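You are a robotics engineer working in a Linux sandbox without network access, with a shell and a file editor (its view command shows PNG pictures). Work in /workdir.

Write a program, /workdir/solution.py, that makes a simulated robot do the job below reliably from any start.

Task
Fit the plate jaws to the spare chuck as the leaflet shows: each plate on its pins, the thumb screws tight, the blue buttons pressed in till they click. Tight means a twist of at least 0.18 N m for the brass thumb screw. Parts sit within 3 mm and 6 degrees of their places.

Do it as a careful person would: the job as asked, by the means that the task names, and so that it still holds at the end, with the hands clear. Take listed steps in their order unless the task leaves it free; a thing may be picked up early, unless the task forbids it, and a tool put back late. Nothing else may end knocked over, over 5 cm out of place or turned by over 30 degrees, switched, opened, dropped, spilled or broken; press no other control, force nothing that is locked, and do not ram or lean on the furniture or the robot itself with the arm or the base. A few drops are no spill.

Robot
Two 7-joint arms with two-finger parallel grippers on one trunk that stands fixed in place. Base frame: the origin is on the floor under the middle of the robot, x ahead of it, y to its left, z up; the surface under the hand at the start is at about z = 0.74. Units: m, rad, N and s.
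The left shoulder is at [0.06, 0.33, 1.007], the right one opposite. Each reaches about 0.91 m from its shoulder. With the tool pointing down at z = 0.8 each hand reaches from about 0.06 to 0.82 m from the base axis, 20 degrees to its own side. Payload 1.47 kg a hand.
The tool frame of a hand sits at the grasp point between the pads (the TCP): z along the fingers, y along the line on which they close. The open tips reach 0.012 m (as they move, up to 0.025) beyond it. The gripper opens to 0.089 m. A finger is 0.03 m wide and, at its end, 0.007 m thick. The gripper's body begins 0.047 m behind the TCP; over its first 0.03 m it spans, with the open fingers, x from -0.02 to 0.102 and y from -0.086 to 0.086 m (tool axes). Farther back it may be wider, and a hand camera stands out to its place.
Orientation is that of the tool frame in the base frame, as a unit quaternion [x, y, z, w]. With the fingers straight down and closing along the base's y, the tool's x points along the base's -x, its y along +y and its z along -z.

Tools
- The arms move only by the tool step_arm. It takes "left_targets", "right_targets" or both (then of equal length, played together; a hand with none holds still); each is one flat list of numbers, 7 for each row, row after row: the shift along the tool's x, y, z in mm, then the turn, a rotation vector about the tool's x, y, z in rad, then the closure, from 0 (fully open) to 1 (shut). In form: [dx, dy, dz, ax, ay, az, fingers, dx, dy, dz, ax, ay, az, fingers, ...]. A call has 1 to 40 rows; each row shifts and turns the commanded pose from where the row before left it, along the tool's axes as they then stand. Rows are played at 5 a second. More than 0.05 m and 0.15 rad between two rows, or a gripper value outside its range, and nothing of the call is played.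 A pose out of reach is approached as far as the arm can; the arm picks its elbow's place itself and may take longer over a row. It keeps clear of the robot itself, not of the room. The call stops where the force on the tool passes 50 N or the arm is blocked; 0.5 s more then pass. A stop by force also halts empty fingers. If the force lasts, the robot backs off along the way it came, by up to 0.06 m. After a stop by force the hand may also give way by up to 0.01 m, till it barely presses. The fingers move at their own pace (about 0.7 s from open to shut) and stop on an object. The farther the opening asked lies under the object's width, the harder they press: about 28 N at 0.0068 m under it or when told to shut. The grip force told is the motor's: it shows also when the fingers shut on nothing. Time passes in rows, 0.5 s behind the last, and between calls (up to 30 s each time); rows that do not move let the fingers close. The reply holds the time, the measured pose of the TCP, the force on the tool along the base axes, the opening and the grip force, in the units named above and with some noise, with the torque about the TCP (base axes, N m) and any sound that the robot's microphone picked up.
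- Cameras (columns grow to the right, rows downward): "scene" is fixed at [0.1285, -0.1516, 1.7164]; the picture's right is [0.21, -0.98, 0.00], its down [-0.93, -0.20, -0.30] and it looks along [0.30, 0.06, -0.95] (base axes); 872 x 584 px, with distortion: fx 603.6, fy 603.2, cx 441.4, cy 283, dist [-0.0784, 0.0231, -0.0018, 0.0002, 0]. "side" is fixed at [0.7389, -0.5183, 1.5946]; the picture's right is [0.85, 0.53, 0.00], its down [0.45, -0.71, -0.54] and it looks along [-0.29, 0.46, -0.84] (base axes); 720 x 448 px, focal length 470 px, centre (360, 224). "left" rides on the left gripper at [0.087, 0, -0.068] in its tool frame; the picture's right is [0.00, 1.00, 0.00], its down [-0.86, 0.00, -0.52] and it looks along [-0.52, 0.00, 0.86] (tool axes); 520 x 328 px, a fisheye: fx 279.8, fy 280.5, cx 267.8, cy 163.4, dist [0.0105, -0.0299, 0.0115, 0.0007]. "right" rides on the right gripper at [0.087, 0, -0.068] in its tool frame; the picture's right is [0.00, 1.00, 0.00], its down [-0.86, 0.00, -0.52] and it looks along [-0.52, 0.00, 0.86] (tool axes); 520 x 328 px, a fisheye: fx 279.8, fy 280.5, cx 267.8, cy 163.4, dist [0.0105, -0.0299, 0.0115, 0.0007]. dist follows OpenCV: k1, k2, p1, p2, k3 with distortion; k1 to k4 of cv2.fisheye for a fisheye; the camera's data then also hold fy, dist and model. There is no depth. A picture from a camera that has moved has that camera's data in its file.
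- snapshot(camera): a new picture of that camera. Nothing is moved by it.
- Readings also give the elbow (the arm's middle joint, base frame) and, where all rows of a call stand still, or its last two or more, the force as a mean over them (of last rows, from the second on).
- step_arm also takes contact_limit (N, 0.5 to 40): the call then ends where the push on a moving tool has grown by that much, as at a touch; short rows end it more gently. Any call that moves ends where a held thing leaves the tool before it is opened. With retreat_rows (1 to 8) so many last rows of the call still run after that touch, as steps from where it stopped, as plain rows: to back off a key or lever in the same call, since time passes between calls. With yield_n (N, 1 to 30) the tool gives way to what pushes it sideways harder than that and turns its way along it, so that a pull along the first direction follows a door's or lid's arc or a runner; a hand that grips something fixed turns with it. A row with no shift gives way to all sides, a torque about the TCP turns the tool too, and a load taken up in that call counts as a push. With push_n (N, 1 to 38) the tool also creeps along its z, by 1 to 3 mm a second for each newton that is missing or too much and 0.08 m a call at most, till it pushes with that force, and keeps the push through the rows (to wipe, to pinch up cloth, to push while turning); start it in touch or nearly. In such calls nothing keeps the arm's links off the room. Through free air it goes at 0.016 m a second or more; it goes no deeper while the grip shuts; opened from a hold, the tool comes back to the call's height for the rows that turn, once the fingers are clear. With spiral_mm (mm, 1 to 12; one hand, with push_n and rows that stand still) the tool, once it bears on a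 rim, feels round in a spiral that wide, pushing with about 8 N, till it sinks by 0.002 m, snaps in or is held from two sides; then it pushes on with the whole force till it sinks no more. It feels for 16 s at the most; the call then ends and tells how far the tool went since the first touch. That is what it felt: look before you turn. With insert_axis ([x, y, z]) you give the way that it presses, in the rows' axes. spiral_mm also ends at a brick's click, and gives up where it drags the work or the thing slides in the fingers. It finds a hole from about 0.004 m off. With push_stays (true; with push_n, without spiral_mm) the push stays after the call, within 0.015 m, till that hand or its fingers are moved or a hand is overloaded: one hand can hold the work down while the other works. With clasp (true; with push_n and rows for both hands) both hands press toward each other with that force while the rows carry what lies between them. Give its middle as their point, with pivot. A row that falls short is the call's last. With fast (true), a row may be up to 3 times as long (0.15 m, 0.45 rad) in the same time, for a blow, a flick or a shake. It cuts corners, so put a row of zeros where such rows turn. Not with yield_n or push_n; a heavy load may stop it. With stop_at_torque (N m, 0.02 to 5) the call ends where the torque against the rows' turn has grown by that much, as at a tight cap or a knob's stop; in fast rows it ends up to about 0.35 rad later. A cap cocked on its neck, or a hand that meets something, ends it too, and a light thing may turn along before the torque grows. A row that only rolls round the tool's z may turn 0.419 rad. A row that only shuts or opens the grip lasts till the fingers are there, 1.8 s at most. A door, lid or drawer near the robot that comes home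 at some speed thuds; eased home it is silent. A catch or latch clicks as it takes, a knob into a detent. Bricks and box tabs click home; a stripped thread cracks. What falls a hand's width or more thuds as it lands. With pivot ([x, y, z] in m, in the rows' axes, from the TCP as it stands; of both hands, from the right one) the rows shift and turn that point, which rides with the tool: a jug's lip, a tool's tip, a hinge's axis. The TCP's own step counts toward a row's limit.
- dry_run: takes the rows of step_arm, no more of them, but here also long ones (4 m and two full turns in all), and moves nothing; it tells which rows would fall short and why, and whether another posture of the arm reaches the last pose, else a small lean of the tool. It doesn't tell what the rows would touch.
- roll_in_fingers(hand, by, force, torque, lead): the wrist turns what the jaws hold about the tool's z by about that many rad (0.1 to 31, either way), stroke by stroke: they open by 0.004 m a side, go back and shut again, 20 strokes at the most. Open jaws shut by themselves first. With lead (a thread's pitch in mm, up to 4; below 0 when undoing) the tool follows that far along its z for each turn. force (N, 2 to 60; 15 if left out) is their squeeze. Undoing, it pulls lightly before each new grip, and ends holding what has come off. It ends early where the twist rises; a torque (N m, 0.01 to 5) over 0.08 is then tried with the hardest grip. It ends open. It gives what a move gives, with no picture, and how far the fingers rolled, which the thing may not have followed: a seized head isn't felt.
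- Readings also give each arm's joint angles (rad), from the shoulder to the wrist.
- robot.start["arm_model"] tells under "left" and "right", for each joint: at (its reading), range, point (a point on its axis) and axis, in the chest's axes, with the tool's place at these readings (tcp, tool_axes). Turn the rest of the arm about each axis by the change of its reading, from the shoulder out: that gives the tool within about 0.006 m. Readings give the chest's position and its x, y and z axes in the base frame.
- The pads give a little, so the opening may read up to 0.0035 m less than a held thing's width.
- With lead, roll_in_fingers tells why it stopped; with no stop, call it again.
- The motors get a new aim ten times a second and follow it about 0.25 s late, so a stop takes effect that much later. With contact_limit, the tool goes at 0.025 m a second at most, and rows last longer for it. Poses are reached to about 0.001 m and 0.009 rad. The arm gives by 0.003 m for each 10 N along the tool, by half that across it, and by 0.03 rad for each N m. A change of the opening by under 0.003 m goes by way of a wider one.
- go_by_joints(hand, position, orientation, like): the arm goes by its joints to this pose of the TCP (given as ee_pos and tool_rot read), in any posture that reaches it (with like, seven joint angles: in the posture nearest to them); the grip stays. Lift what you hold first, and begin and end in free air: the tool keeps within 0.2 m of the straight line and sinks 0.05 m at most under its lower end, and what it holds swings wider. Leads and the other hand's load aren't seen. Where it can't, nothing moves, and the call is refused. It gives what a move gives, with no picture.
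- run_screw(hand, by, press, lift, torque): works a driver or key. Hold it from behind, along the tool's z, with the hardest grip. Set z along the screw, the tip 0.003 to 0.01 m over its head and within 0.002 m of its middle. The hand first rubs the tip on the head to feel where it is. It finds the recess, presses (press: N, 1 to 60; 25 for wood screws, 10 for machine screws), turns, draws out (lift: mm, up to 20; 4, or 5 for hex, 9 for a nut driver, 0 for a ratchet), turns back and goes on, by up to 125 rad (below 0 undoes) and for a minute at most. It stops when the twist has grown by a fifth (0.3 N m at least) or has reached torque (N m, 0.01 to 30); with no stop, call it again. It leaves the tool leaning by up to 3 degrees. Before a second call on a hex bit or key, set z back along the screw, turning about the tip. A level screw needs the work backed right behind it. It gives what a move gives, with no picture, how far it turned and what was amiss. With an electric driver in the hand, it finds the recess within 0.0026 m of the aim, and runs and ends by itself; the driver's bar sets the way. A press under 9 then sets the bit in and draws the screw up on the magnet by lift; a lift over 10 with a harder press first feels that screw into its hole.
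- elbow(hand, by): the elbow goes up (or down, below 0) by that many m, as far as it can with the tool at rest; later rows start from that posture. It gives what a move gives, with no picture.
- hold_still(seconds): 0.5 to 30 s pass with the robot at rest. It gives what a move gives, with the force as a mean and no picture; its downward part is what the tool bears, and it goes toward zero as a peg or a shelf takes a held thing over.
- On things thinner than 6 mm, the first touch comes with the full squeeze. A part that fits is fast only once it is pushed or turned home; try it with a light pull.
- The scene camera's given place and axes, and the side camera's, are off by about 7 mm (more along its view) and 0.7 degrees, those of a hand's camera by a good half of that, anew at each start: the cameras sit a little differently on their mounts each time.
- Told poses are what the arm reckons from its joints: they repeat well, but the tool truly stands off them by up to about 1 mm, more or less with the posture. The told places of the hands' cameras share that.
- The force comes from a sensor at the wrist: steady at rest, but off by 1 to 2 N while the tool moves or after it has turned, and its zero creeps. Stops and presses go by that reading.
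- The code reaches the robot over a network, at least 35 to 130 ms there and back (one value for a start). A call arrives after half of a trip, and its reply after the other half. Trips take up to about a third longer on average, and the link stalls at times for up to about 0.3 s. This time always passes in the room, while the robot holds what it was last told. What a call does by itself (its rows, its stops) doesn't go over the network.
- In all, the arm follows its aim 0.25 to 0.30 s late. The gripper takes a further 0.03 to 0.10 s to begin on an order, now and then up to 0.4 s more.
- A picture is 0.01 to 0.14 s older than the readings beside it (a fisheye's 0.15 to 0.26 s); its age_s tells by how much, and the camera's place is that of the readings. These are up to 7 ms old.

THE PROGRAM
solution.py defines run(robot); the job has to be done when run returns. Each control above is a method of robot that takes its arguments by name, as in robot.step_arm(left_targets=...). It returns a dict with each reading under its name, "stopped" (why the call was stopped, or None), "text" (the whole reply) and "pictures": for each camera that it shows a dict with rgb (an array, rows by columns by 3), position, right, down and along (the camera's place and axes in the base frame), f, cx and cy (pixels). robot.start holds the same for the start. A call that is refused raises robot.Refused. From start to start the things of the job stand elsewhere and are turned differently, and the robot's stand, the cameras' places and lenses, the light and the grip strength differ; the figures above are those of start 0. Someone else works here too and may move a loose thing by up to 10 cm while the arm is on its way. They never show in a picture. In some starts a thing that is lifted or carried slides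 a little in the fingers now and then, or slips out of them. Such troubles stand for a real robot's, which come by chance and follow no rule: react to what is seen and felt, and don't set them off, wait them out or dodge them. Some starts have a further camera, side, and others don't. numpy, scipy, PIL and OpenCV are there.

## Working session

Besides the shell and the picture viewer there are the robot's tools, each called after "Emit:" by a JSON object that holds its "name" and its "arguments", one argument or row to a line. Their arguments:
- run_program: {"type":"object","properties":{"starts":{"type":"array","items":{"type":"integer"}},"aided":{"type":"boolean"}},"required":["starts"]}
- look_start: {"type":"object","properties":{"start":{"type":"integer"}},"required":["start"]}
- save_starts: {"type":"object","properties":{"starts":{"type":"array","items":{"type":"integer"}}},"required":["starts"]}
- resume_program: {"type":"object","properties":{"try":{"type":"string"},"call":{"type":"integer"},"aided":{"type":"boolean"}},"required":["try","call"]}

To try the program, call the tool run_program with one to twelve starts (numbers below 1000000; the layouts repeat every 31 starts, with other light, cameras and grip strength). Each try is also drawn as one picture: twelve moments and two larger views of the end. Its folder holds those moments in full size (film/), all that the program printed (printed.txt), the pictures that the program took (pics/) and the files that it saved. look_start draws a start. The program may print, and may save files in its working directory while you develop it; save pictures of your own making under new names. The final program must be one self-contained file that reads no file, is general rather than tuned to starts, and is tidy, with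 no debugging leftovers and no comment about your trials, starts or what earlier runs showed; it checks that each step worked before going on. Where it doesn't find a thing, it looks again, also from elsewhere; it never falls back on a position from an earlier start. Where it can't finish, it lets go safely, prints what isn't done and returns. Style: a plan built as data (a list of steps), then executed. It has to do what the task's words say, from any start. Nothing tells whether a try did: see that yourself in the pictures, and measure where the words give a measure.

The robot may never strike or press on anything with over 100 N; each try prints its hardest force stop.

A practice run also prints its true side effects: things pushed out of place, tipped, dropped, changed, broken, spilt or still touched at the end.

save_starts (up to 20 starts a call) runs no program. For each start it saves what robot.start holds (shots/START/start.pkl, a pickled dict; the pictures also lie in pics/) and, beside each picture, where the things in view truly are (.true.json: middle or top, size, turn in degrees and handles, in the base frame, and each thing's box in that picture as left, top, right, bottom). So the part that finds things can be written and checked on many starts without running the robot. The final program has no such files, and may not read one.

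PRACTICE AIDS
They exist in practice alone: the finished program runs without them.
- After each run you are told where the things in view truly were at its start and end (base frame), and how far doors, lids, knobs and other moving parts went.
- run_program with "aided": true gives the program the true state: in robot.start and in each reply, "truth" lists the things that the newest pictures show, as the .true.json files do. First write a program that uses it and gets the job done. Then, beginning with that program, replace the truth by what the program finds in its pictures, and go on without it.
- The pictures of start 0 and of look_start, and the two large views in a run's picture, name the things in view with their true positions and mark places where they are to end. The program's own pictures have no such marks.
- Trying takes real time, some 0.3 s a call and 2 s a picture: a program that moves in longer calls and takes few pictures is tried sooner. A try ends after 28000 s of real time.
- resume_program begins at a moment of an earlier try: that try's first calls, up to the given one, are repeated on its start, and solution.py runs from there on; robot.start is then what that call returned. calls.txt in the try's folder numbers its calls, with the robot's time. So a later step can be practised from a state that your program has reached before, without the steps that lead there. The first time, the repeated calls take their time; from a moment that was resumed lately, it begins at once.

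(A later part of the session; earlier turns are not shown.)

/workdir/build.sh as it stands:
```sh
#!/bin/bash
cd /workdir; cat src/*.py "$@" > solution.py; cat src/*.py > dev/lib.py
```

```bash
cd /workdir; cat src/g_grips.py src/h_bench.py
```

```text
# ---------------------------------------------------------------- choosing how to hold a part

BENDS = np.arange(-170, 181, 10) * DEG
OFFSETS = np.array([[x, 0, -depth] for x, depth in
                    product(range(-16, 17, 4), (-9.5, -7.7, -5.5, -3.5, -1.5, 0.5, 2, 3.5, 5.5))]) * MM
STEEPEST = 70 * DEG
FINGER_PLAY = 9 * MM


def skin(rings, step):
    """Points on the sides of a body, given the corners of its cross sections."""
    def between(a, b):
        return np.linspace(a, b, int(np.linalg.norm(b - a, axis=-1).max() / step) + 2)

    return np.vstack([between(ring[k - 1], ring[k]) for pair in zip(rings, rings[1:])
                      for ring in between(*pair) for k in range(len(ring))])


def box_rings(*sections):
    """Cross sections along the tool's z, each given as z, x from, x to and half its width in mm."""
    return np.array([[[x0, -y, z], [x1, -y, z], [x1, y, z], [x0, y, z]] for z, x0, x1, y in sections]) * MM


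HAND_BODY = np.vstack([skin(rings, 9 * MM) for rings in (
    box_rings((-43, 0, 0, 54), (-43, -24, 24, 54), (-75, -28, 28, 54), (-100, -39, 39, 48), (-215, -46, 46, 46)),
    box_rings((-80, -35, -35, 20), (-80, -60, -35, 20), (-122, -60, -35, 20)),
    box_rings((-62, 90, 94, 30), (-73, 25, 100, 30), (-86, 25, 106, 30), (-125, 25, 80, 30)))])


@cache
def hand_points(narrow, wide):
    """A few points on the finger tips, and points on the whole hand, as the fingers move between two openings."""
    rings = finger_rings(narrow)
    rings[:, 2:] = finger_rings(wide)[:, 2:]
    face = rings[0].copy()
    face[2:] = rings[0, 1::-1]
    tips, fingers = skin([face, rings[0]], 4 * MM), np.vstack([skin(rings[:4], 4 * MM), skin(rings[3:], 7 * MM)])
    tips, fingers = (np.unique(np.vstack([points, points * [1, -1, 1]]).round(6), axis=0) for points in (tips, fingers))
    return tips[::3], np.vstack([tips, fingers, HAND_BODY])


def way_out(poses):
    """The steepest way out from round a part: square to the line on which the fingers close."""
    closing = poses[..., :3, 1]
    return unit(UP - closing * closing[..., 2:])


def room_score(margins):
    return np.where(margins > 0, np.interp(margins, Terrain.MARGINS, (-6, -3, -1.5, -0.5, 0)), -np.inf)


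@dataclass(eq=False)
class Holds:
    """Ways to pinch a part, in the tool's frame: its axis by bend; its centre and a score by bend and offset."""
    width: float
    axes: np.ndarray
    centres: np.ndarray
    firmness: np.ndarray

    @classmethod
    def pinching(cls, kind, width, axes, along, contacts, doubt=0):
        """The holds at a place along the axis; contacts are the points round it that the pads could touch."""
        reach = tip_reach(width)
        middles = OFFSETS + reach * UP
        touched = middles[:, None] + contacts[:, None]
        inside = np.minimum(PAD_HALF_WIDTH - np.abs(touched[..., 0]), reach - touched[..., 2])
        surfaces = np.array([Part(kind, -along * axis, axis).slices().reshape(-1, 3) for axis in axes])
        too_wide = np.where(np.abs(surfaces[..., 1]) > width / 2 + 0.5 * MM, surfaces[..., 2], np.inf).min(axis=1)
        usable = (inside.max(axis=-1) > 2.5 * MM) & (too_wide[:, None] + OFFSETS[:, 2] > MM)
        firmness = np.where(usable, 8 * np.sqrt(ramp(inside, 0, 4 * MM).mean(axis=-1)) - 8 - doubt, -np.inf)
        return cls(width, axes, middles - along * axes[:, None], firmness)

    @classmethod
    def only(cls, held, width):
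        return cls(width, held.axis[None], held.centre[None, None], np.zeros((1, 1)))

    def poses(self, part):
        """The poses of the hand, by bend, offset and roll about the part's axis."""
        def frames(sides, axes):
            sides, axes = np.broadcast_arrays(sides, axes)
            return np.stack([np.cross(sides, axes), sides, axes], axis=-1)

        level = unit(np.cross(UP, part.axis) + [0, 1e-6, 0])
        rolled = frames(circle(24) @ [level, np.cross(part.axis, level)], part.axis)
        turns = rolled @ np.swapaxes(frames(across(self.axes)[:, 0], self.axes), 1, 2)[:, None, None]
        poses = np.tile(np.eye(4), (*self.firmness.shape, len(rolled), 1, 1))
        poses[..., :3, :3] = turns
        poses[..., :3, 3] = part.centre - (turns @ self.centres[:, :, None, :, None])[..., 0]
        return poses


@cache
def holds_for(kind):
    """A part is held across its head; in tight places also across its shank or by the faces of its head."""
    (t0, t1, radius, _), (s0, s1, thin, _) = kind.sections[0], kind.sections[-1]
    bent, line = np.c_[np.sin(BENDS), 0 * BENDS, np.cos(BENDS)], np.linspace(-0.45, 0.45, 9)[:, None]
    ring = np.insert(circle(12), 1, 0, axis=1) * 0.85 * radius
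    return (Holds.pinching(kind, 2 * radius, bent, 0, bent[:, None] * line * (t1 - t0)),
            Holds.pinching(kind, 2 * thin, bent, (s0 + s1) / 2, bent[:, None] * line * (s1 - s0), 2),
            Holds.pinching(kind, t1 - t0, np.array([[0, 1.0, 0], [0, -1.0, 0]]), 0, np.array([ring, ring]), 1))


class Grips:
    """The scored poses of one hand round a part. The costly checks are made only for those that would be chosen."""

    def __init__(self, arm, terrain, part, holds):
        self.arm, self.terrain, self.poses = arm, terrain, holds.poses(part)
        tips, self.body = hand_points(holds.width, holds.width + FINGER_PLAY)
        tilts, rolls = np.arccos(np.clip(-self.poses[..., 2, 2], -1, 1)), np.abs(self.poses[..., 2, 1])
        twists = wrap(hand_yaw(self.poses) - arm.bearing(part.centre))
        self.ease = -(tilts / (60 * DEG)) ** 2 - (tilts / (55 * DEG)) ** 6 - 3 * rolls - 0.02 * twists ** 2
        self.ease -= 4 * arm.distrust(self.poses)
        self.scores = np.full(tilts.shape, -np.inf)
        some = (tilts < STEEPEST) & (rolls < 0.75) & (self.poses[..., 2, 0] > -0.66) & np.isfinite(holds.firmness)[..., None]
        self.scores[some] = self.ease[some] + room_score(terrain.clearance(self.poses[some], tips))
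        self.checked = set()

    def check(self, bend, offset):
        """Check the best roll for this hold; gives its pose if that had been done before."""
        roll = self.scores[bend, offset].argmax()
        if (bend, roll) in self.checked:
            return self.poses[bend, offset, roll]
        self.checked.add((bend, roll))
        some = np.flatnonzero(np.isfinite(self.scores[bend, :, roll]))
        poses = self.poses[bend, some, roll]
        margins = self.terrain.clearance(poses, self.body)
        for back in in_mm(8, 20, 40) if abs(poses[0, 2, 1]) > 0.02 else ():
            margins = np.minimum(margins, self.terrain.clearance(shifted(poses, back * way_out(poses)), self.body))
        if margins.any() and not self.arm.can_work_at(poses[margins.argmax()], self.terrain):
            margins = 0 * margins
        self.scores[bend, some, roll] = self.ease[bend, some, roll] + room_score(margins)
        return None


def best_hold(values, least, *ends):
    """The hold that scores best with its grips at each end: the score and the poses, or None under the least score."""
    while True:
        totals = values + sum(grips.scores.max(axis=2) for grips in ends)
        best = np.unravel_index(totals.argmax(), totals.shape)
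        if totals[best] <= least:
            return None
        poses = [grips.check(*best) for grips in ends]
        if all(T is not None for T in poses):
            return totals[best], *poses


def set_down(kind, place, axis):
    """A part with this axis just over a flat place."""
    return Part(kind, place + (MM - Part(kind, np.zeros(3), axis).slices()[..., 2].min()) * UP, axis)


@dataclass
class Move:
    risk: float
    arm: Arm
    part: Part
    grip: np.ndarray
    width: float
    target: Part
    rest: Part


class Router:
    """Finds the least risky way for a part to a hole. On the way it may be set down at stops, to be gripped anew."""
    LEAST, EASY, MOST = 3.0, 8.5, 70.0
    # At the racks' edges, where a steep hand has room: x, y and the direction of the part's tip.
    FLAT_PLACES = ((89, -232, 90), (-21, -249, 90), (-73, -249, 90), (-110, -161, 0), (-110, -213, 0), (89, -138, -90))

    def __init__(self, arms, terrain, goal):
        self.arms, self.terrain, self.goal, self.known = arms, terrain, goal, {}
        kind = goal.kind

        def crowding(place, reach):
            around = place[:2] + np.vstack([circle(32) * r for r in np.arange(0, reach, 3 * MM)])
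            return np.mean(terrain.height(around) > place[2] + MM)

        holes = SCREW_RACK if kind is SCREW else RACK_HOLES
        holes = sorted((hole for hole in holes if not crowding(hole, 18 * MM)), key=lambda hole: crowding(hole, 70 * MM))
        stands, beds, tops = [standing(kind, hole, 0.6 * (kind.tip - kind.shoulder)) for hole in holes], [], []
        for x, y, heading in self.FLAT_PLACES:
            place = np.array([x * MM, y * MM, (SCREW_RACK if x > 30 else BUTTON_RACK)[0, 2]])
            tip = turn(heading * DEG * UP)[:, 0]
            if not crowding(place + 8 * MM * tip, 24 * MM):
                bed, top = set_down(kind, place, tip), set_down(kind, place + 5 * MM * tip, UP)
                beds.append((bed, bed, set_down(kind, place - 3 * MM * tip, unit(tip + 0.47 * UP))))
                tops.append((top, top))
        # A stop is the pose in which the part comes to rest, then the poses in which it may be let go.
        self.stops = [(stand, stand) for stand in stands], beds, tops

    def remembered(self, make, *key):
            self.known[key] = make(*key)

    def move(self, part, target, most):
        """The best single move under this risk; the head's sides and the first arm are preferred."""
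        best, bend = None, 21 * DEG if target is self.goal else np.pi
        for holds, arm in product(holds_for(part.kind)[:1 if target.lean < 45 * DEG else None], self.arms):
            values = np.where(holds.axes[:, 2:] >= np.cos(bend), holds.firmness, -np.inf) - self.LEAST
            ends = [self.remembered(Grips, arm, self.terrain, part, holds)] if values.max() > -most else []
            if ends and best_hold(values, -most, *ends):
                found = best_hold(values, -most, *ends, self.remembered(Grips, arm, self.terrain, target, holds))
                if found:
                    best, most = Move(-found[0], arm, part, found[1], holds.width, target, target), -found[0] - 2.5
        return best

    def route(self, part, levels=3, direct=True):
        """The first move of the best way by so many levels of stops, with the risk of the whole way; or None."""
        best = self.move(part, self.goal, self.MOST) if direct else None
        for level, stops in enumerate(self.stops[:levels]):
            tried = 0
            for rest, *targets in stops:
                if tried == 2 or (best and best.risk < (2 * level + 2) * self.LEAST + 1):
                    break
                onward = self.remembered(self.route, rest, level, level == 0)
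                for target in targets[:1 if part.lean < 120 * DEG else 2] if onward else ():
                    move = self.move(part, target, (best.risk - 1 if best else self.MOST) - onward.risk)
                    if move:
                        best = replace(move, risk=move.risk + onward.risk, rest=rest)
                tried += bool(onward and best)
        return best


# ---------------------------------------------------------------- the bench

PARKING = {"right": pose([-0.03, -0.39, 0.27], hand_turn(0)), "left": pose([-0.1, 0.45, 0.29], hand_turn(0))}
NO_LOAD = np.zeros((0, 3))

# Sights as x and y of what is looked at, the hand's yaw and tilt, and the camera's distance; in mm and degrees.
SURVEYS = {"right": ((20, -230, 90, 25, 270), (-70, -200, 90, 10, 230), (110, -200, 90, 10, 230), (20, -20, 90, 25, 280),
                     (90, -110, 0, 20, 270), (-60, -110, 0, 20, 270), (100, -10, -90, 10, 260), (-70, -10, -90, 10, 260),
                     (20, -220, -90, 25, 270)),
           "left": ((10, 200, -90, 25, 280), (0, -40, -90, 20, 250), (0, 0, 0, 15, 280), (0, -70, 90, 0, 260),
                    (0, -30, 90, 10, 210), (10, 160, 90, 20, 280))}
OUTSKIRTS = {"right": ((-70, -360, 90, 20, 280), (150, -340, 90, 20, 280), (170, -180, 0, 35, 290), (-150, -150, 0, 15, 260),
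                       (150, -340, -90, 20, 280), (-70, -360, -90, 20, 280)),
             "left": ((-80, 130, 90, 10, 260), (130, 130, 90, 10, 260), (170, 30, 0, 35, 290), (-150, 60, 0, 15, 260),
                      (130, 290, -90, 15, 280), (-80, 290, -90, 15, 280))}


class Bench:
    """What is known of the things on the table, and the looking and travelling over it."""

    def __init__(self, robot):
        self.robot = robot
        self.arms = self.right, self.left = Arm(robot, "right"), Arm(robot, "left")
        self.working = self.right
        self.ground, self.chuck, self.calibrated = bare_board(), np.eye(4), False
        self.parts, self.plates = [], []
        # The jaws that bear a plate, and how deep a part is in each socket that has one.
        self.seated, self.depths = set(), {}

    # ---- what is known

    def seat(self, jaw):
        return seat_of(self.chuck, jaw)

    def fitted(self, socket, depth=None):
        return standing(socket.kind, holes_of(self.seat(socket.jaw))[socket.index], depth or self.depths[socket])

    def chuck_holes(self):
        """The open holes on top of the chuck, be they in a bare jaw or in its plate."""
        holes = [holes_of(self.seat(jaw))[index] for jaw in JAWS if jaw in self.seated
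                 for index in range(len(PLATE_HOLES)) if Socket(jaw, index) not in self.depths]
        holes += [[*self.seat(jaw)[:2, 3], *JAW_HOLES[0, 2:]] for jaw in JAWS if jaw not in self.seated]
        return np.array(holes)

    def terrain(self, without=(), seated=()):
        """The terrain, as if these things were gone and these jaws had plates; unscrewed plates get a wide berth."""
        terrain = Terrain(self.ground.heights)
        terrain.holes = np.vstack([RACK_HOLES, self.chuck_holes()])
        terrain.add_chuck(self.chuck)
        for jaw in self.seated.union(seated):
            terrain.add_plate(self.seat(jaw), 0 if Socket(jaw, 0) in self.depths else 4 * MM)
        for thing in self.plates + self.parts + [self.fitted(socket) for socket in self.depths]:
            if not any(thing is other for other in without):
                (terrain.add_part if isinstance(thing, Part) else terrain.add_plate)(thing)
        return terrain

    def forget(self, thing):
        self.parts, self.plates = ([other for other in things if other is not thing] for things in (self.parts, self.plates))

    def loose(self, kind):
        return [part for part in self.parts if part.kind is kind]

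    def missing(self):
        return (len(self.plates) + len(self.seated) < len(JAWS)
                or any(sum(thing.kind is kind for thing in (*self.parts, *self.depths)) < kind.count for kind in (SCREW, BUTTON)))

    # ---- travelling

    def hands(self):
        return self.arms if self.working is self.right else self.arms[::-1]

    def travel(self, arm, goal, load=NO_LOAD):
        """Go up, over and down to a pose, at the lowest level where the hand and its load clear everything."""
        if arm is not self.working:
            self.travel(self.working, PARKING[self.working.side])
            self.working = arm
        terrain, start = self.terrain(), arm.pose
        terrain.lift(50 * MM)
        gaps = sorted(round(gap, 3) for gap in (arm.gap, arm.gap if len(load) else (1 - arm.closure) * FULL_GAP))
        body = np.vstack([hand_points(*gaps)[1], load])
        for level in np.arange(min(start[2, 3], goal[2, 3]), 0.42, 12 * MM):
            first, last = (shifted(T, max(level - T[2, 3], 0) * UP) for T in (start, goal))
            corners = [first, arm.eased(first), arm.eased(last), last]
            poses = [T for a, b in zip(corners, corners[1:]) for T in arm.way(arm.board @ a, arm.board @ b, 9 * MM)]
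            if terrain.clearance(shifted(inverse(arm.board) @ poses, -10 * MM * UP), body).min() > 5 * MM:
                return arm.fly(*corners, goal, stride=(30 if len(load) else 42) * MM)
        raise Trouble(f"the {arm.side} hand has no free way")

    # ---- looking

    def look_over(self, arm, sights):
        """Yield a view for each of these sights that the hand has room for."""
        terrain = self.terrain()
        arm.set_gap(FULL_GAP, now=False)
        for x, y, yaw, tilt, distance in sights:
            T = arm.looking_at(np.array([x, y, 25]) * MM, yaw * DEG, tilt * DEG, distance * MM)
            lowered = shifted(T, -15 * MM * UP)[None]
            if arm.reaches(T) and terrain.clearance(lowered, hand_points(FULL_GAP, FULL_GAP)[1])[0] > 5 * MM:
                self.travel(arm, T)
                yield arm.look()

    def find_the_board(self):
        """Find the board roughly, in the first picture or else from places over the table."""
        arm = self.right
        view = arm.view_of(self.robot.start["pictures"]["right"])
        self.left.swing(PARKING["left"])
        for x, y in ((-0.05, -0.3), (-0.05, -0.15), (-0.17, -0.3), (0.05, -0.3), (-0.05, -0.4), (-0.05, 0.0), (None, None)):
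            score, found = find_pattern(view, KIT_HOLES, turned=40, moved=0.5)
            if score >= 7:
                self.left.board = self.right.board = arm.board @ found
                return
            if x is not None:
                arm.fly(pose([x, y, 0.29], hand_turn(0, 25 * DEG)))
                view = arm.look()
        raise Trouble("the board is not to be seen")

    def survey(self):
        """Calibrate both hands' cameras on the kit's holes, and find all things."""
        views = []
        for arm in self.arms:
            arm.board = self.right.board
            own = list(self.look_over(arm, SURVEYS[arm.side]))
            arm.calibrate(own)
            views += own
        self.calibrated = True
        add_cloths(self.ground, views)
        add_leaflet(self.ground, views)
        self.take_stock(views)
        self.search(views=views)

    def take_stock(self, views):
        """Forget the loose things that these views show to be gone, and note those that they show anew."""
        for plate in find_plates(views, self.ground):
            if all(np.linalg.norm(plate[:3, 3] - self.seat(jaw)[:3, 3]) > 10 * MM for jaw in self.seated):
                if plate[2, 2] > np.cos(3 * DEG):
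                    plate = pose(plate[:3, 3], turn(np.arctan2(plate[1, 0], plate[0, 0]) * UP))
                self.plates = [plate] + [old for old in self.plates if np.linalg.norm(old[:3, 3] - plate[:3, 3]) > 30 * MM]
        for part in self.parts:
            near = [view for view in views if np.linalg.norm(view.eye - part.centre) < 0.3]
            near = showing(near, part, self.terrain([part]))
            if len(near) > 1 and not any(borne_out([view], part, 4 * MM) for view in near):
                self.forget(part)
        ground = self.terrain(without=self.parts)
        places = places_over(ground, (TABLE_EDGE - 15 * MM, -0.48), (0.32, 0.42))
        for kind in (SCREW, BUTTON):
            known = self.loose(kind) + [self.fitted(socket) for socket in self.depths if socket.kind is kind]
            self.parts[:0] = find_parts(views, kind, ground, places, known)

    def search(self, near=None, views=()):
        """Look for missing things: first round a place, then all over the board, then farther out."""
        rounds = [(arm, sights[arm.side]) for sights in (SURVEYS, OUTSKIRTS)[bool(views):] for arm in self.arms]
        if near is not None:
            x, y = np.clip(near[:2] / MM, (-150, -340), (170, 280))
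            rounds[:0] = [(self.working, [(x, y, yaw, 12, 240) for yaw in (90, 0, -90)]),
                          (self.working, [(x, y, yaw, 30, 290) for yaw in (-120, -45, 45, 120)])]
        views = list(views)
        for arm, sights in rounds:
            if not self.missing():
                break
            for view in self.look_over(arm, sights):
                register(view, np.vstack([RACK_HOLES, self.chuck_holes()]))
                views.append(view)
            if len(views) > 1:
                self.take_stock(views[-15:])

    def locate_chuck(self, view, turned=4, moved=8 * MM):
        """The chuck stands loose on the board: bring its pose up to date by the holes that a view shows."""
        holes = self.chuck_holes()
        _, change = find_pattern(view, holes, turned, moved)
        if change is None:
            return
        kept, pixels = view.match(holes_of(change, holes), 3 * MM)
        if len(kept) >= (3 if moved < 10 * MM else 4):
            def misses(x):
                return (view.project(apply(level_nudge(x) @ change, holes[kept, :3])) - pixels).ravel()

            fit = least_squares(misses, np.zeros(3), loss="soft_l1")
            if np.quantile(np.abs(fit.fun), 0.7) < 1.5:
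                self.chuck = level_nudge(fit.x) @ change @ self.chuck

    def sits_well(self, view, jaw):
        register(view, self.chuck_holes())
        seat = self.seat(jaw)
        seen = fit_plate([view], seat)
        return (seen is not None and np.linalg.norm(seen[:3, 3] - seat[:3, 3]) < 2.5 * MM
                and np.linalg.norm(turn_vector(seat[:3, :3].T @ seen[:3, :3])) < 3.5 * DEG)

    def inspect(self):
        """Look down on the chuck; a plate or part that no view shows in its place no longer counts as fitted."""
        jaws, sockets = {jaw for jaw in self.seated if Socket(jaw, 0) not in self.depths}, set(self.depths)
        x, y = self.chuck[:2, 3] / MM
        for arm in self.hands():
            for view in self.look_over(arm, [(x, y, yaw, 20, 250) for yaw in (0, 70, -70)]):
                self.locate_chuck(view, turned=30, moved=0.11)
                jaws = {jaw for jaw in jaws if not self.sits_well(view, jaw)}
                sockets = {socket for socket in sockets if not borne_out([view], self.fitted(socket))}
                if not jaws and not sockets:
                    return True
        self.seated -= jaws
        self.depths = {socket: depth for socket, depth in self.depths.items() if socket not in sockets}
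        return False
```

```bash
cd /workdir; cat src/i_skills.py src/j_plan.py; cat dev/rec.py dev/full.py
```

```text
# ---------------------------------------------------------------- the work

HOVER = 50 * MM
PLATE_GRIPS = [pose([PLATE_MIDDLE, 0, 13.4 * MM], hand_turn(side * 90 * DEG)) for side in (1, -1)]
PLATE_OPENING = 73 * MM
PECKS = np.vstack([np.zeros((2, 2)), circle(6) * 1.0 * MM, circle(6)[:, ::-1] * 1.9 * MM])
# How deep the tip of a screw or a button is in its socket.
SET_IN, RUN_DOWN, SCREWED_HOME, CLICKED_HOME = in_mm(10.5, 15.3, 16.5, 8)
STROKE, SCREW_PITCH, TIGHT = 5.0, 1 * MM, 0.2


class Fitter(Bench):
    """The steps of the job. Each checks its own result and raises Trouble if that is not right."""

    def __init__(self, robot):
        super().__init__(robot)
        self.taken = None
        self.judged = []

    # ---- taking and letting go

    def grasp(self, arm, thing, grip, width):
        """Close in on a thing from over it and grip it."""
        self.forget(thing)
        if arm.feel(grip, 5) > 3.5 * MM:
            arm.failed.append(grip)
            raise Trouble("the hand met something on its way down")
        arm.set_gap(0)
        if not width - 4.5 * MM < arm.gap < width + 3 * MM:
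            arm.failed.append(grip)
            raise Trouble(f"the fingers closed to {arm.gap / MM:.0f} mm, not {width / MM:.0f} mm")

    def lift(self, arm, load):
        """Lift what the fingers hold; from under a plate's edge it is first drawn out."""
        grip, terrain = arm.pose, self.terrain()
        outwards = unit((grip - self.chuck)[:3, 3] * [1, 1, 0])
        ways = [shifted(grip, 4 * MM * UP + out * outwards) for out in np.arange(0, 60, 4) * MM]
        free = next((T for T in ways if not terrain.overhangs(apply(T, load))), ways[0])
        for goal in ([] if free is ways[0] else [ways[0], free]) + [shifted(free, 16 * MM * UP)]:
            if arm.feel(goal, 10) > 5 * MM:
                arm.failed.append(grip)
                raise Trouble("the thing did not come up")
        self.taken = shifted(free, -4 * MM * UP), load

    def check_hold(self, arm, width):
        if arm.gap < width - 5 * MM:
            raise Trouble("the thing has slipped out of the fingers")

    def release(self, arm, gap):
        self.taken = None
        arm.set_gap(gap)
        arm.fly(shifted(arm.pose, HOVER * way_out(arm.pose)), stride=15 * MM)

    def let_go(self):
        """Set down what the hand still holds where it was taken, open the fingers and rise."""
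        arm = self.working
        arm.play()
        if self.taken and arm.gap > 2 * MM:
            (grip, load), self.taken = self.taken, None
            if arm.feel(shifted(arm.pose, 20 * MM * UP), 10) < 5 * MM:
                self.travel(arm, shifted(grip, 20 * MM * UP), load)
                arm.feel(grip, 4)
        self.taken = None
        if arm.closure == 1:
            arm.set_gap(arm.gap + FINGER_PLAY)
        if arm.pose[2, 3] < PLATE_TOP + HOVER:
            arm.fly(shifted(arm.pose, HOVER * way_out(arm.pose)), stride=15 * MM)

    def recover(self):
        """After a trouble: let go, and see how things now stand."""
        place = self.working.pose[:3, 3]
        self.let_go()
        if self.calibrated:
            if np.linalg.norm((place - self.chuck[:3, 3])[:2]) < 0.16:
                self.inspect()
            self.search(place)

    # ---- moving screws and buttons

    def seize(self, move):
        """Grip a move's part where it now shows; gives the part in the tool's frame."""
        arm, part = move.arm, move.part
        arm.set_gap(move.width + FINGER_PLAY, now=False)
        self.travel(arm, shifted(move.grip, HOVER * way_out(move.grip)))
        seen = borne_out([arm.look()], part)
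        if seen is None:
            self.forget(part)
            raise Trouble(f"the {part.kind.name} is no longer as it was")
        grip = shifted(move.grip, seen.centre - part.centre)
        self.grasp(arm, part, grip, move.width)
        held = part.moved(inverse(move.grip))
        held.centre += (inverse(arm.pose) @ grip)[:3, 3] * [1, 0, 1]
        return held

    def carry(self, move):
        """Take a part and bring it to the move's target, where it is still held."""
        arm, held = move.arm, self.seize(move)
        if in_same_hole(move.part, move.target):
            return
        load = held.slices().reshape(-1, 3)
        self.lift(arm, load)
        found = best_hold(np.zeros((1, 1)), -Router.MOST, Grips(arm, self.terrain(), move.target, Holds.only(held, move.width)))
        if found is None:
            raise Trouble(f"the {held.kind.name} cannot be put down as it is held")
        self.travel(arm, shifted(found[1], 28 * MM * UP), load)
        self.check_hold(arm, move.width)
        if move.target.lean > 45 * DEG:
            arm.feel(shifted(found[1], -MM * UP), 3)
        else:
            self.insert(arm, held, move.target)
        self.check_hold(arm, move.width)

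    def in_hand(self, view, held):
        """How the part lies in the fingers, as the hand's camera shows it."""
        seen, share = refine([view], held.moved(view.tool), held=True, firm=(0.5, 0.5, 15))
        seen = seen.moved(inverse(view.tool))
        return Part(held.kind, seen.centre, unit(seen.axis * [1, 0, 1])) if share > 0.25 else held

    def insert(self, arm, held, target):
        """Set the held part's tip into the hole under it."""
        kind, holes = target.kind, self.terrain().holes
        hole = holes[np.linalg.norm(holes[:, :2] - target.centre[:2], axis=1).argmin()]
        depth = hole[2] - target.at(kind.tip)[2]

        def sunk():
            return hole[2] - apply(arm.pose, held.at(kind.tip))[2]

        for attempt in range(4):
            view = arm.look()
            held = self.in_hand(view, held)
            kept, pixels = view.match(hole[None], 4 * MM)
            mouth = view.hit(pixels[0], hole[2]) if len(kept) else hole[:3]
            axis = arm.pose[:3, :3] @ held.axis
            R = turn(unit(np.cross(axis, -UP)) * angle_between(axis, -UP)) @ arm.pose[:3, :3]
            touching = pose(mouth + np.r_[PECKS[2 * attempt], 0] - R @ held.at(kind.tip), R)
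            arm.fly(shifted(touching, 6 * MM * UP), stride=12 * MM)
            arm.feel(shifted(touching, -depth * UP), 3)
            if sunk() < 0.5 * depth and not arm.heard("snap"):
                arm.play(rest=2, push_n=8, spiral_mm=3.5, insert_axis=held.axis.tolist())
            if sunk() > 0.5 * depth or arm.heard("snap") or arm.gap < 2 * MM:
                return
            if arm.feel(shifted(touching, 20 * MM * UP), 6) > 5 * MM:
                return
        raise Trouble(f"the {kind.name} does not find its hole")

    def set_aside(self, move):
        """Make a move that ends at a stop on the part's way."""
        self.carry(move)
        self.release(move.arm, move.width + FINGER_PLAY)
        rest = move.rest
        if rest.lean < 45 * DEG:
            rest = Part(rest.kind, rest.at(0.4 * (rest.kind.tip - rest.kind.shoulder)), rest.axis)
            self.parts[:0] = [rest] if borne_out([move.arm.look()], rest) else []
        self.search(rest.centre)

    def make_ready(self):
        """Stand in the racks all parts that could not be taken straight to a socket once the plates are on."""
        goals = {SCREW: self.fitted(Socket("right", 0), SET_IN), BUTTON: self.fitted(Socket("right", 3), CLICKED_HOME)}
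        self.parts.sort(key=lambda part: -round(part.lean))
        for _ in range(40):
            part = next((part for part in self.parts if part not in self.judged), None)
            if part is None:
                return
            goal, later, move = goals[part.kind], self.terrain(self.parts + self.plates, JAWS), None
            if later.overhangs(part.slices().reshape(-1, 3)) or not Router(self.arms, later, goal).move(part, goal, Router.EASY):
                move = Router(self.arms, self.terrain([part]), goal).route(part, direct=False)
            if move is None or np.linalg.norm(move.rest.centre - part.centre) < 10 * MM:
                self.judged.append(part)
            else:
                self.set_aside(move)

    def choose(self, goal):
        """The next move that brings a part nearer to this hole, or else frees one."""
        if not self.loose(goal.kind):
            self.search()
        parts = sorted(self.loose(goal.kind), key=lambda part: np.linalg.norm(part.centre - goal.centre))
        if not parts:
            raise Trouble(f"no {goal.kind.name} is to be seen")
        routers = []
        for part in parts:
            routers.append(Router(self.arms, self.terrain([part]), goal))
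            move = routers[-1].move(part, goal, Router.MOST if in_same_hole(part, goal) else Router.EASY)
            if move:
                return move
        moves = [move for router, part in zip(routers, parts) if (move := router.route(part))]
        if moves:
            return min(moves, key=lambda move: move.risk)
        for other in self.parts:
            if any(0 < np.linalg.norm(other.centre - part.centre) < 70 * MM for part in parts):
                move = Router(self.arms, self.terrain([other]), replace(goal, kind=other.kind)).route(other, direct=False)
                if move:
                    return move
        self.forget(parts[0])
        raise Trouble(f"no {goal.kind.name} can be gripped where it lies")

    def bring(self, goal):
        """Bring a part into its hole; gives the arm, which still holds it."""
        for _ in range(8):
            move = self.choose(goal)
            if move.target is goal:
                self.carry(move)
                return move.arm
            self.set_aside(move)
        raise Trouble(f"the {goal.kind.name} gets no nearer to its hole")

    # ---- fitting screws and buttons

    def see_fitted(self, arm, socket, depth):
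        """Note a part as fitted if the hand's camera shows it in its socket."""
        view = arm.look()
        self.locate_chuck(view)
        self.depths.pop(socket, None)
        if not borne_out([view], self.fitted(socket, depth)):
            raise Trouble(f"the {socket.kind.name} does not show in its place")
        self.depths[socket] = depth

    def press_button(self, socket):
        arm = self.bring(self.fitted(socket, CLICKED_HOME))
        for push in (10, 18):
            if not arm.heard("snap"):
                arm.play(rest=2, push_n=push, spiral_mm=1, insert_axis=(-arm.pose[2, :3]).tolist())
        if not arm.heard("snap") and arm.feel(shifted(arm.pose, 6 * MM * UP), 3) < 3 * MM:
            raise Trouble("the button did not click")
        self.release(arm, 2 * BUTTON.radius + FINGER_PLAY)
        self.see_fitted(arm, socket, CLICKED_HOME)

    def set_screw(self, socket):
        if not self.inspect():
            raise Trouble("something on the chuck is out of place")
        arm = self.bring(self.fitted(socket, SET_IN))
        self.release(arm, 2 * SCREW.radius + FINGER_PLAY)
        self.see_fitted(arm, socket, SET_IN)

    def straddle(self, socket):
        """Put open fingers round the head of a screw in its socket; gives the arm and its poses through one stroke."""
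        def start(arm):
            place = self.fitted(socket, SCREWED_HOME).at(4.5 * MM - tip_reach(2 * SCREW.radius))
            return pose(place, hand_turn(arm.bearing(place) + STROKE / 2))

        arm = next((arm for arm in self.hands() if arm.reaches(start(arm)) and arm.reaches(shifted(start(arm), HOVER * UP))), None)
        if arm is None:
            raise Trouble("no hand reaches the screw")
        arm.set_gap(2 * SCREW.radius + FINGER_PLAY, now=False)
        self.travel(arm, shifted(start(arm), HOVER * UP))
        self.see_fitted(arm, socket, self.depths[socket])
        if arm.feel(start(arm), 5) > 3 * MM:
            raise Trouble("the hand met something on its way to the screw")
        return arm, [arm.aim @ pose(1.2 * SCREW_PITCH * angle / (2 * np.pi) * UP, turn(angle * UP))
                     for angle in np.linspace(0, STROKE, 13)]

    def twist(self, arm, steps):
        if arm.play(steps, rest=0)["stopped"]:
            raise Trouble(f"the turning was {arm.reply['stopped']}")
        self.check_hold(arm, 2 * SCREW.radius)

    def run_down(self, socket):
        """Turn a screw most of its way in, so that it keeps its plate on the jaw while the others are tightened."""
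        arm, stroke = self.straddle(socket)
        opening, back = 2 * SCREW.radius + FINGER_PLAY, []
        for _ in range(6):
            self.twist(arm, [*back, 1.0, *stroke[1:]])
            back = [closure_for(opening), *stroke[-2::-1], None]
        self.release(arm, opening)
        self.see_fitted(arm, socket, RUN_DOWN)

    def tighten(self, socket):
        """Turn a screw until it resists a slow trial turn with the full twist, then finish with a brisk turn."""
        arm, stroke = self.straddle(socket)
        opening, back = 2 * SCREW.radius + FINGER_PLAY, []
        trial = [stroke[0] @ pose(R=turn(angle * UP)) for angle in (0.1, 0.2, 0.3, 0.4)]
        for _ in range(9):
            self.twist(arm, [*back, 1.0])
            if "torque" in (arm.play(trial, rest=0, stop_at_torque=TIGHT)["stopped"] or ""):
                self.twist(arm, [arm.aim @ pose(R=turn(0.41 * row * UP)) for row in range(1, 6)])
                self.release(arm, opening)
                return self.see_fitted(arm, socket, SCREWED_HOME)
            self.twist(arm, [stroke[1], *stroke[2:]])
            back = [closure_for(opening), *stroke[-2::-1], None]
        raise Trouble("the screw does not get tight")

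    # ---- fitting plates

    def choose_plate(self, seat):
        """The arm, the plate and the grip on it with the most room, both where it lies and on its seat."""
        if not self.plates:
            self.search()
        body, choices = hand_points(PLATE_WIDTH, PLATE_OPENING)[1], []
        for plate in self.plates:
            terrain = self.terrain([plate])
            for (cost, arm), grip in product(((0, self.left), (2, self.right)), PLATE_GRIPS):
                ends = np.array([plate @ grip, shifted(seat @ grip, 3 * MM * UP)])
                if all(arm.can_work_at(T, terrain) for T in ends):
                    score = room_score(terrain.clearance(shifted(ends, MM * UP), body)).sum() - 4 * arm.distrust(ends[0])
                    twists = wrap(hand_yaw(ends) - [arm.bearing(T[:3, 3]) for T in ends])
                    far = np.linalg.norm(plate[:3, 3] - seat[:3, 3])
                    choices.append((score - cost - 0.05 * np.ptp(twists) - far, arm, plate, grip))
        if not choices or max(choice[0] for choice in choices) == -np.inf:
            raise Trouble("no plate can be gripped")
        return max(choices, key=lambda choice: choice[0])[1:]

    def fit_jaw_plate(self, jaw):
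        seat = self.seat(jaw)
        arm, plate, grip = self.choose_plate(seat)
        arm.set_gap(PLATE_OPENING, now=False)
        self.travel(arm, shifted(plate @ grip, HOVER * UP))
        seen = fit_plate([arm.look()], plate, 5 * MM, firm=1)
        if seen is None:
            self.forget(plate)
            raise Trouble("the plate is no longer where it was")
        held = inverse(grip)
        load = apply(held, np.vstack([PLATE_OUTLINE, PLATE_OUTLINE - PLATE_THICKNESS * UP]))
        self.grasp(arm, plate, seen @ grip, PLATE_WIDTH)
        self.lift(arm, load)
        self.travel(arm, shifted(seat @ grip, 28 * MM * UP), load)
        seated = self.set_on_pins(arm, held, seat)
        # The plate's weight lies over the jaw's end, so it is left leaning inwards on its pins.
        inwards = shifted(seated, -2.5 * MM * seat[:3, 0])
        arm.move(shifted(inwards, 1.5 * MM * UP))
        arm.move(shifted(inwards, -1.5 * MM * UP))
        arm.set_gap(PLATE_WIDTH + 4 * MM)
        self.release(arm, PLATE_WIDTH + 13 * MM)
        self.seated.add(jaw)
        if not self.sits_well(arm.look(), jaw) and not self.inspect():
            raise Trouble("a plate does not sit level on its pins")

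    def set_on_pins(self, arm, held, seat):
        """Line the held plate up by sight and lower it, until it goes down over its pins; gives the tool's pose there."""
        for attempt, peck in enumerate(np.vstack([PECKS[:1], PECKS])):
            self.check_hold(arm, PLATE_WIDTH)
            view = arm.look()
            register(view, self.chuck_holes())
            seen = next((seen for within in (4 * MM, 9 * MM)
                         if (seen := fit_plate([view], view.tool @ held, within)) is not None), None)
            if seen is None:
                raise Trouble("the plate has shifted too far in the fingers")
            held = inverse(view.tool) @ seen
            seated = shifted(seat, np.r_[peck, 0]) @ inverse(seen) @ arm.pose
            arm.fly(shifted(seated, 13 * MM * UP), stride=10 * MM)
            if attempt:
                arm.feel(shifted(seated, -5 * MM * UP), 12)
                if arm.pose[2, 3] - seated[2, 3] < 0.5 * PIN_HEIGHT:
                    return pose([*arm.pose[:2, 3], seated[2, 3]], arm.pose[:3, :3])
                arm.fly(shifted(seated, 13 * MM * UP), stride=10 * MM)
        raise Trouble("the plate does not go onto its pins")

    # ---- the end

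    def check_all(self):
        if not self.inspect():
            raise Trouble("something on the chuck is out of place")

    def withdraw(self):
        self.working.set_gap(FULL_GAP, now=False)
        self.travel(self.working, PARKING[self.working.side])


def in_same_hole(part, other):
    return max(part.lean, other.lean) < 20 * DEG and np.linalg.norm((part.centre - other.centre) * [1, 1, 0.4]) < 5 * MM


# ---------------------------------------------------------------- the plan

@dataclass
class Step:
    """A step is done once its action has run through; if it has a test, for as long as that holds."""
    name: str
    action: Callable
    test: Callable = None
    tries: int = 8
    ran: bool = False

    def is_done(self):
        return self.test() if self.test else self.ran


def make_plan(fitter):
    """The leaflet's steps in its order, after the looking and the laying ready."""
    def plate_step(jaw):
        return Step(f"set a plate on the pins of the {jaw} jaw", partial(fitter.fit_jaw_plate, jaw), lambda: jaw in fitter.seated)

    def part_step(name, action, socket, depth, tries=8):
        return Step(f"{name} the {socket.jaw} plate", partial(action, socket), lambda: fitter.depths.get(socket, 0) >= depth, tries)

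    screws = [Socket(jaw, 0) for jaw in JAWS]
    buttons = [Socket(jaw, index) for jaw in ("far", "right", "left", "near") for index in (3, 4)]
    return [
        Step("find the board", fitter.find_the_board, tries=1),
        Step("find the plates, screws and buttons", fitter.survey, tries=3),
        Step("stand awkward screws and buttons in the racks", fitter.make_ready, tries=12),
        *(plate_step(jaw) for jaw in JAWS),
        *(part_step("set a thumb screw into", fitter.set_screw, socket, SET_IN) for socket in screws),
        *(part_step("run down the thumb screw of", fitter.run_down, socket, RUN_DOWN, tries=4) for socket in screws),
        *(part_step("tighten the thumb screw of", fitter.tighten, socket, SCREWED_HOME, tries=3) for socket in screws),
        *(part_step(f"press button {socket.index - 2} into", fitter.press_button, socket, CLICKED_HOME) for socket in buttons),
        Step("look the work over", fitter.check_all, tries=4),
        Step("take the hands clear", fitter.withdraw, tries=2),
    ]


def attempt(name, action, robot):
    try:
        action()
        return True
    except (Trouble, robot.Refused) as trouble:
        print(f"{name}: {trouble}")
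        return False


def run(robot):
    fitter = Fitter(robot)
    plan = make_plan(fitter)
    while (open_steps := [step for step in plan if not step.is_done()]) and open_steps[0].tries:
        step = open_steps[0]
        step.tries -= 1
        step.ran = attempt(step.name, step.action, robot)
        if step.ran:
            print("Done:", step.name)
        else:
            attempt("look again", fitter.recover, robot)
    if open_steps:
        attempt("let go", fitter.let_go, robot)
        attempt("take the hands clear", fitter.withdraw, robot)
        print("Not done:", *(step.name for step in open_steps), sep="\n  ")
import pickle, time, traceback
np.set_printoptions(precision=2, suppress=True, linewidth=200)
class Rec:
    def __init__(s, robot):
        s.r=robot; s.start=robot.start; s.Refused=robot.Refused; s.log=[('start',{},robot.start)]; s.t0=time.time(); s.extra={}
    def __getattr__(s, name):
        def f(**k):
            r=getattr(s.r,name)(**k); s.log.append((name,k,r))
            if r.get('stopped') or r.get('heard'): print('[%d]       %s %s'%(len(s.log)-1,(r.get('stopped') or '').replace('stopped in ','').split('; the comm')[0][:90],'HEARD '+r['heard'] if r.get('heard') else ''))
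            return r
        return f
    def dump(s):
        pickle.dump((s.log,s.extra),open('log.pkl','wb'))
        print('calls',len(s.log),'real',round(time.time()-s.t0))
def recorded(fn):
    def run(robot):
        r=Rec(robot)
        try: fn(r)
        except Exception: print(traceback.format_exc())
        finally: r.dump()
    return run
def show(a,tag=''):
    T=a.pose
    print('[%d] %-10s p'%(len(a.robot.log)-1,tag),T[:3,3]*1e3,'yaw %.2f'%(hand_yaw(T[:3,:3])/DEG),'lean',T[:2,2]/DEG,'F',a.force,'T',a.reading('ft_torque'),'gap %.1f'%(a.gap*1e3),'t',a.reply.get('t'))


# ---- development logging
import functools
REC=None
def P(*a): print('[%d]'%(len(REC.log)-1),*a,flush=True)
def pd(p): return '%s%s lean %d h %d'%(p.kind.name[:2],(p.centre*1e3).round(1),p.lean/DEG,np.arctan2(p.axis[1],p.axis[0])/DEG)
def md(m):
    hold=m.part.moved(inverse(m.grip))
    return '%s | %s w%.0f risk %.1f bend %d x %.0f d %.1f yaw %d tilt %d roll %d -> %s'%(pd(m.part),m.arm.side,m.width*1e3,m.risk,round(np.arctan2(hold.axis[0],hold.axis[2])/DEG),hold.centre[0]*1e3,(tip_reach(m.width)-hold.centre[2])*1e3,hand_yaw(m.grip)/DEG,np.arcsin(m.grip[2,0])/DEG,np.arcsin(m.grip[2,1])/DEG,pd(m.target))
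def patch(cls,name):
    def deco(f):
        old=getattr(cls,name); setattr(cls,name,lambda *a,**k:f(old,*a,**k))
    return deco
def note(kind,*a): REC.extra.setdefault('ev',[]).append((len(REC.log)-1,kind,*a))
def pp(p): return (p.kind.name,p.centre.copy(),p.axis.copy())
@patch(Arm,'look')
def _(old,arm):
    v=old(arm); note('view',arm.side,v.camera.copy(),v.tool.copy(),v.gap,v.wood.copy(),arm.board.copy()); return v
@patch(Arm,'feel')
def _(old,arm,goal,force):
    d=old(arm,goal,force); P('    feel %.0fN left %.1f F'%(force,d*1e3),arm.force,'gap %.1f'%(arm.gap*1e3)); return d
@patch(Fitter,'carry')
def _(old,f,m):
    P('  carry',md(m),'t',m.arm.reply['t']); note('carry',pp(m.part),m.grip,m.width,pp(m.target),m.arm.side); return old(f,m)
@patch(Fitter,'grasp')
def _(old,f,arm,*a):
    try: return old(f,arm,*a)
    finally: P('    grasp gap %.1f force %.1f'%(arm.gap*1e3,arm.reading('gripper_force')),'elbow',arm.reading('elbow'))
@patch(Arm,'lift_elbow')
def _(old,arm):
    n,e,T,t=len(REC.log),arm.reading('elbow'),arm.pose,arm.reply['t']; old(arm)
    if len(REC.log)>n: P('      elbow',e,'->',arm.reading('elbow'),'tool moved',(arm.pose-T)[:3,3]*1e3,'%.1fs'%(arm.reply['t']-t))
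@patch(Bench,'locate_chuck')
def _(old,f,view,*a,**k):
    c=f.chuck; old(f,view,*a,**k); note('chuck',f.chuck.copy())
    P('    chuck','NOT LOCATED' if c is f.chuck else '%s yaw %.2f'%(f.chuck[:2,3]*1e3,turn_vector(f.chuck[:3,:3])[2]/DEG))
_refine=refine; LAST=[None]
def refine(views,part,held=False,**o):
    r=_refine(views,part,held,**o); LAST[0]=r; return r
_borne_out=borne_out
def borne_out(views,part,*a):
    r=_borne_out(views,part,*a); s,share=LAST[0]
    if not STOCK[0]: note('confirm',pp(part),pp(s),share)
    if not STOCK[0] and not (INSPECT[0] and r): P('    confirm',part.kind.name[:2],'ok' if r else 'NO','share %.2f'%share,'shift',(s.centre-part.centre)*1e3,'ang %.1f'%(angle_between(s.axis,part.axis)/DEG))
    return r
INSPECT=[False]
@patch(Bench,'inspect')
def _(old,f):
    INSPECT[0]=True
    try: r=old(f)
    finally: INSPECT[0]=False
    P('  inspect',r); return r
@patch(Fitter,'in_hand')
def _(old,f,view,held,*a):
    r=old(f,view,held,*a); s,share=LAST[0]; note('in_hand',pp(held),pp(r),share)
    P('    in hand share %.2f'%share,'shift',(r.centre-held.centre)*1e3,'ang %.1f'%(angle_between(r.axis,held.axis)/DEG),'tip',(r.at(r.kind.tip)-held.at(r.kind.tip))*1e3); return r
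@patch(Bench,'take_stock')
def _(old,f,views):
    before=list(f.parts); t=time.process_time(); STOCK[0]=True; old(f,views); STOCK[0]=False
    P('  stock: %d views, %d plates, %d screws, %d buttons, %.1fs'%(len(views),len(f.plates),len(f.loose(SCREW)),len(f.loose(BUTTON)),time.process_time()-t))
    for p in f.parts:
        if all(np.linalg.norm(p.centre-q.centre)>0.003 for q in before): print('        new',pd(p))
    for p in before:
        if p not in f.parts: print('        gone',pd(p))
    note('stock',[pp(p) for p in f.parts],list(f.plates))
    if 'ground' not in REC.extra: REC.extra['ground']=(f.ground.heights*1e3).astype(np.uint8) if f.ground.heights.max()<0.255 else f.ground.heights.astype(np.float16)
    for a in f.arms: REC.extra[a.side[0].upper()+'b']=a.board; REC.extra[a.side[0].upper()+'m']=a.mount
_fit_plate=fit_plate
def fit_plate(views,guess,*a,**k):
    r=_fit_plate(views,guess,*a,**k)
    if len(views)==1 and not STOCK[0]:
        note('plate',guess,r)
        if r is None: P('    plate None')
        elif not INSPECT[0] or np.linalg.norm(turn_vector((inverse(guess)@r)[:3,:3]))>0.03: d=inverse(guess)@r; P('    plate off',d[:3,3]*1e3,turn_vector(d[:3,:3])/DEG)
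    return r
STOCK=[False]
_run=run
def logged(robot):
    global REC
    REC=robot; _run(robot); print('sim t',[r['t'] for n,k,r in robot.log if 't' in r][-1],'cpu %.0f'%time.process_time())
run=recorded(logged)
```

```bash
cd /workdir; ./build.sh dev/rec.py dev/full.py; python -c "import solution"; nproc; free -g
```

```text
2
               total        used        free      shared  buff/cache   available
Mem:               3           0           3           0           0           3
Swap:              0           0           0
```

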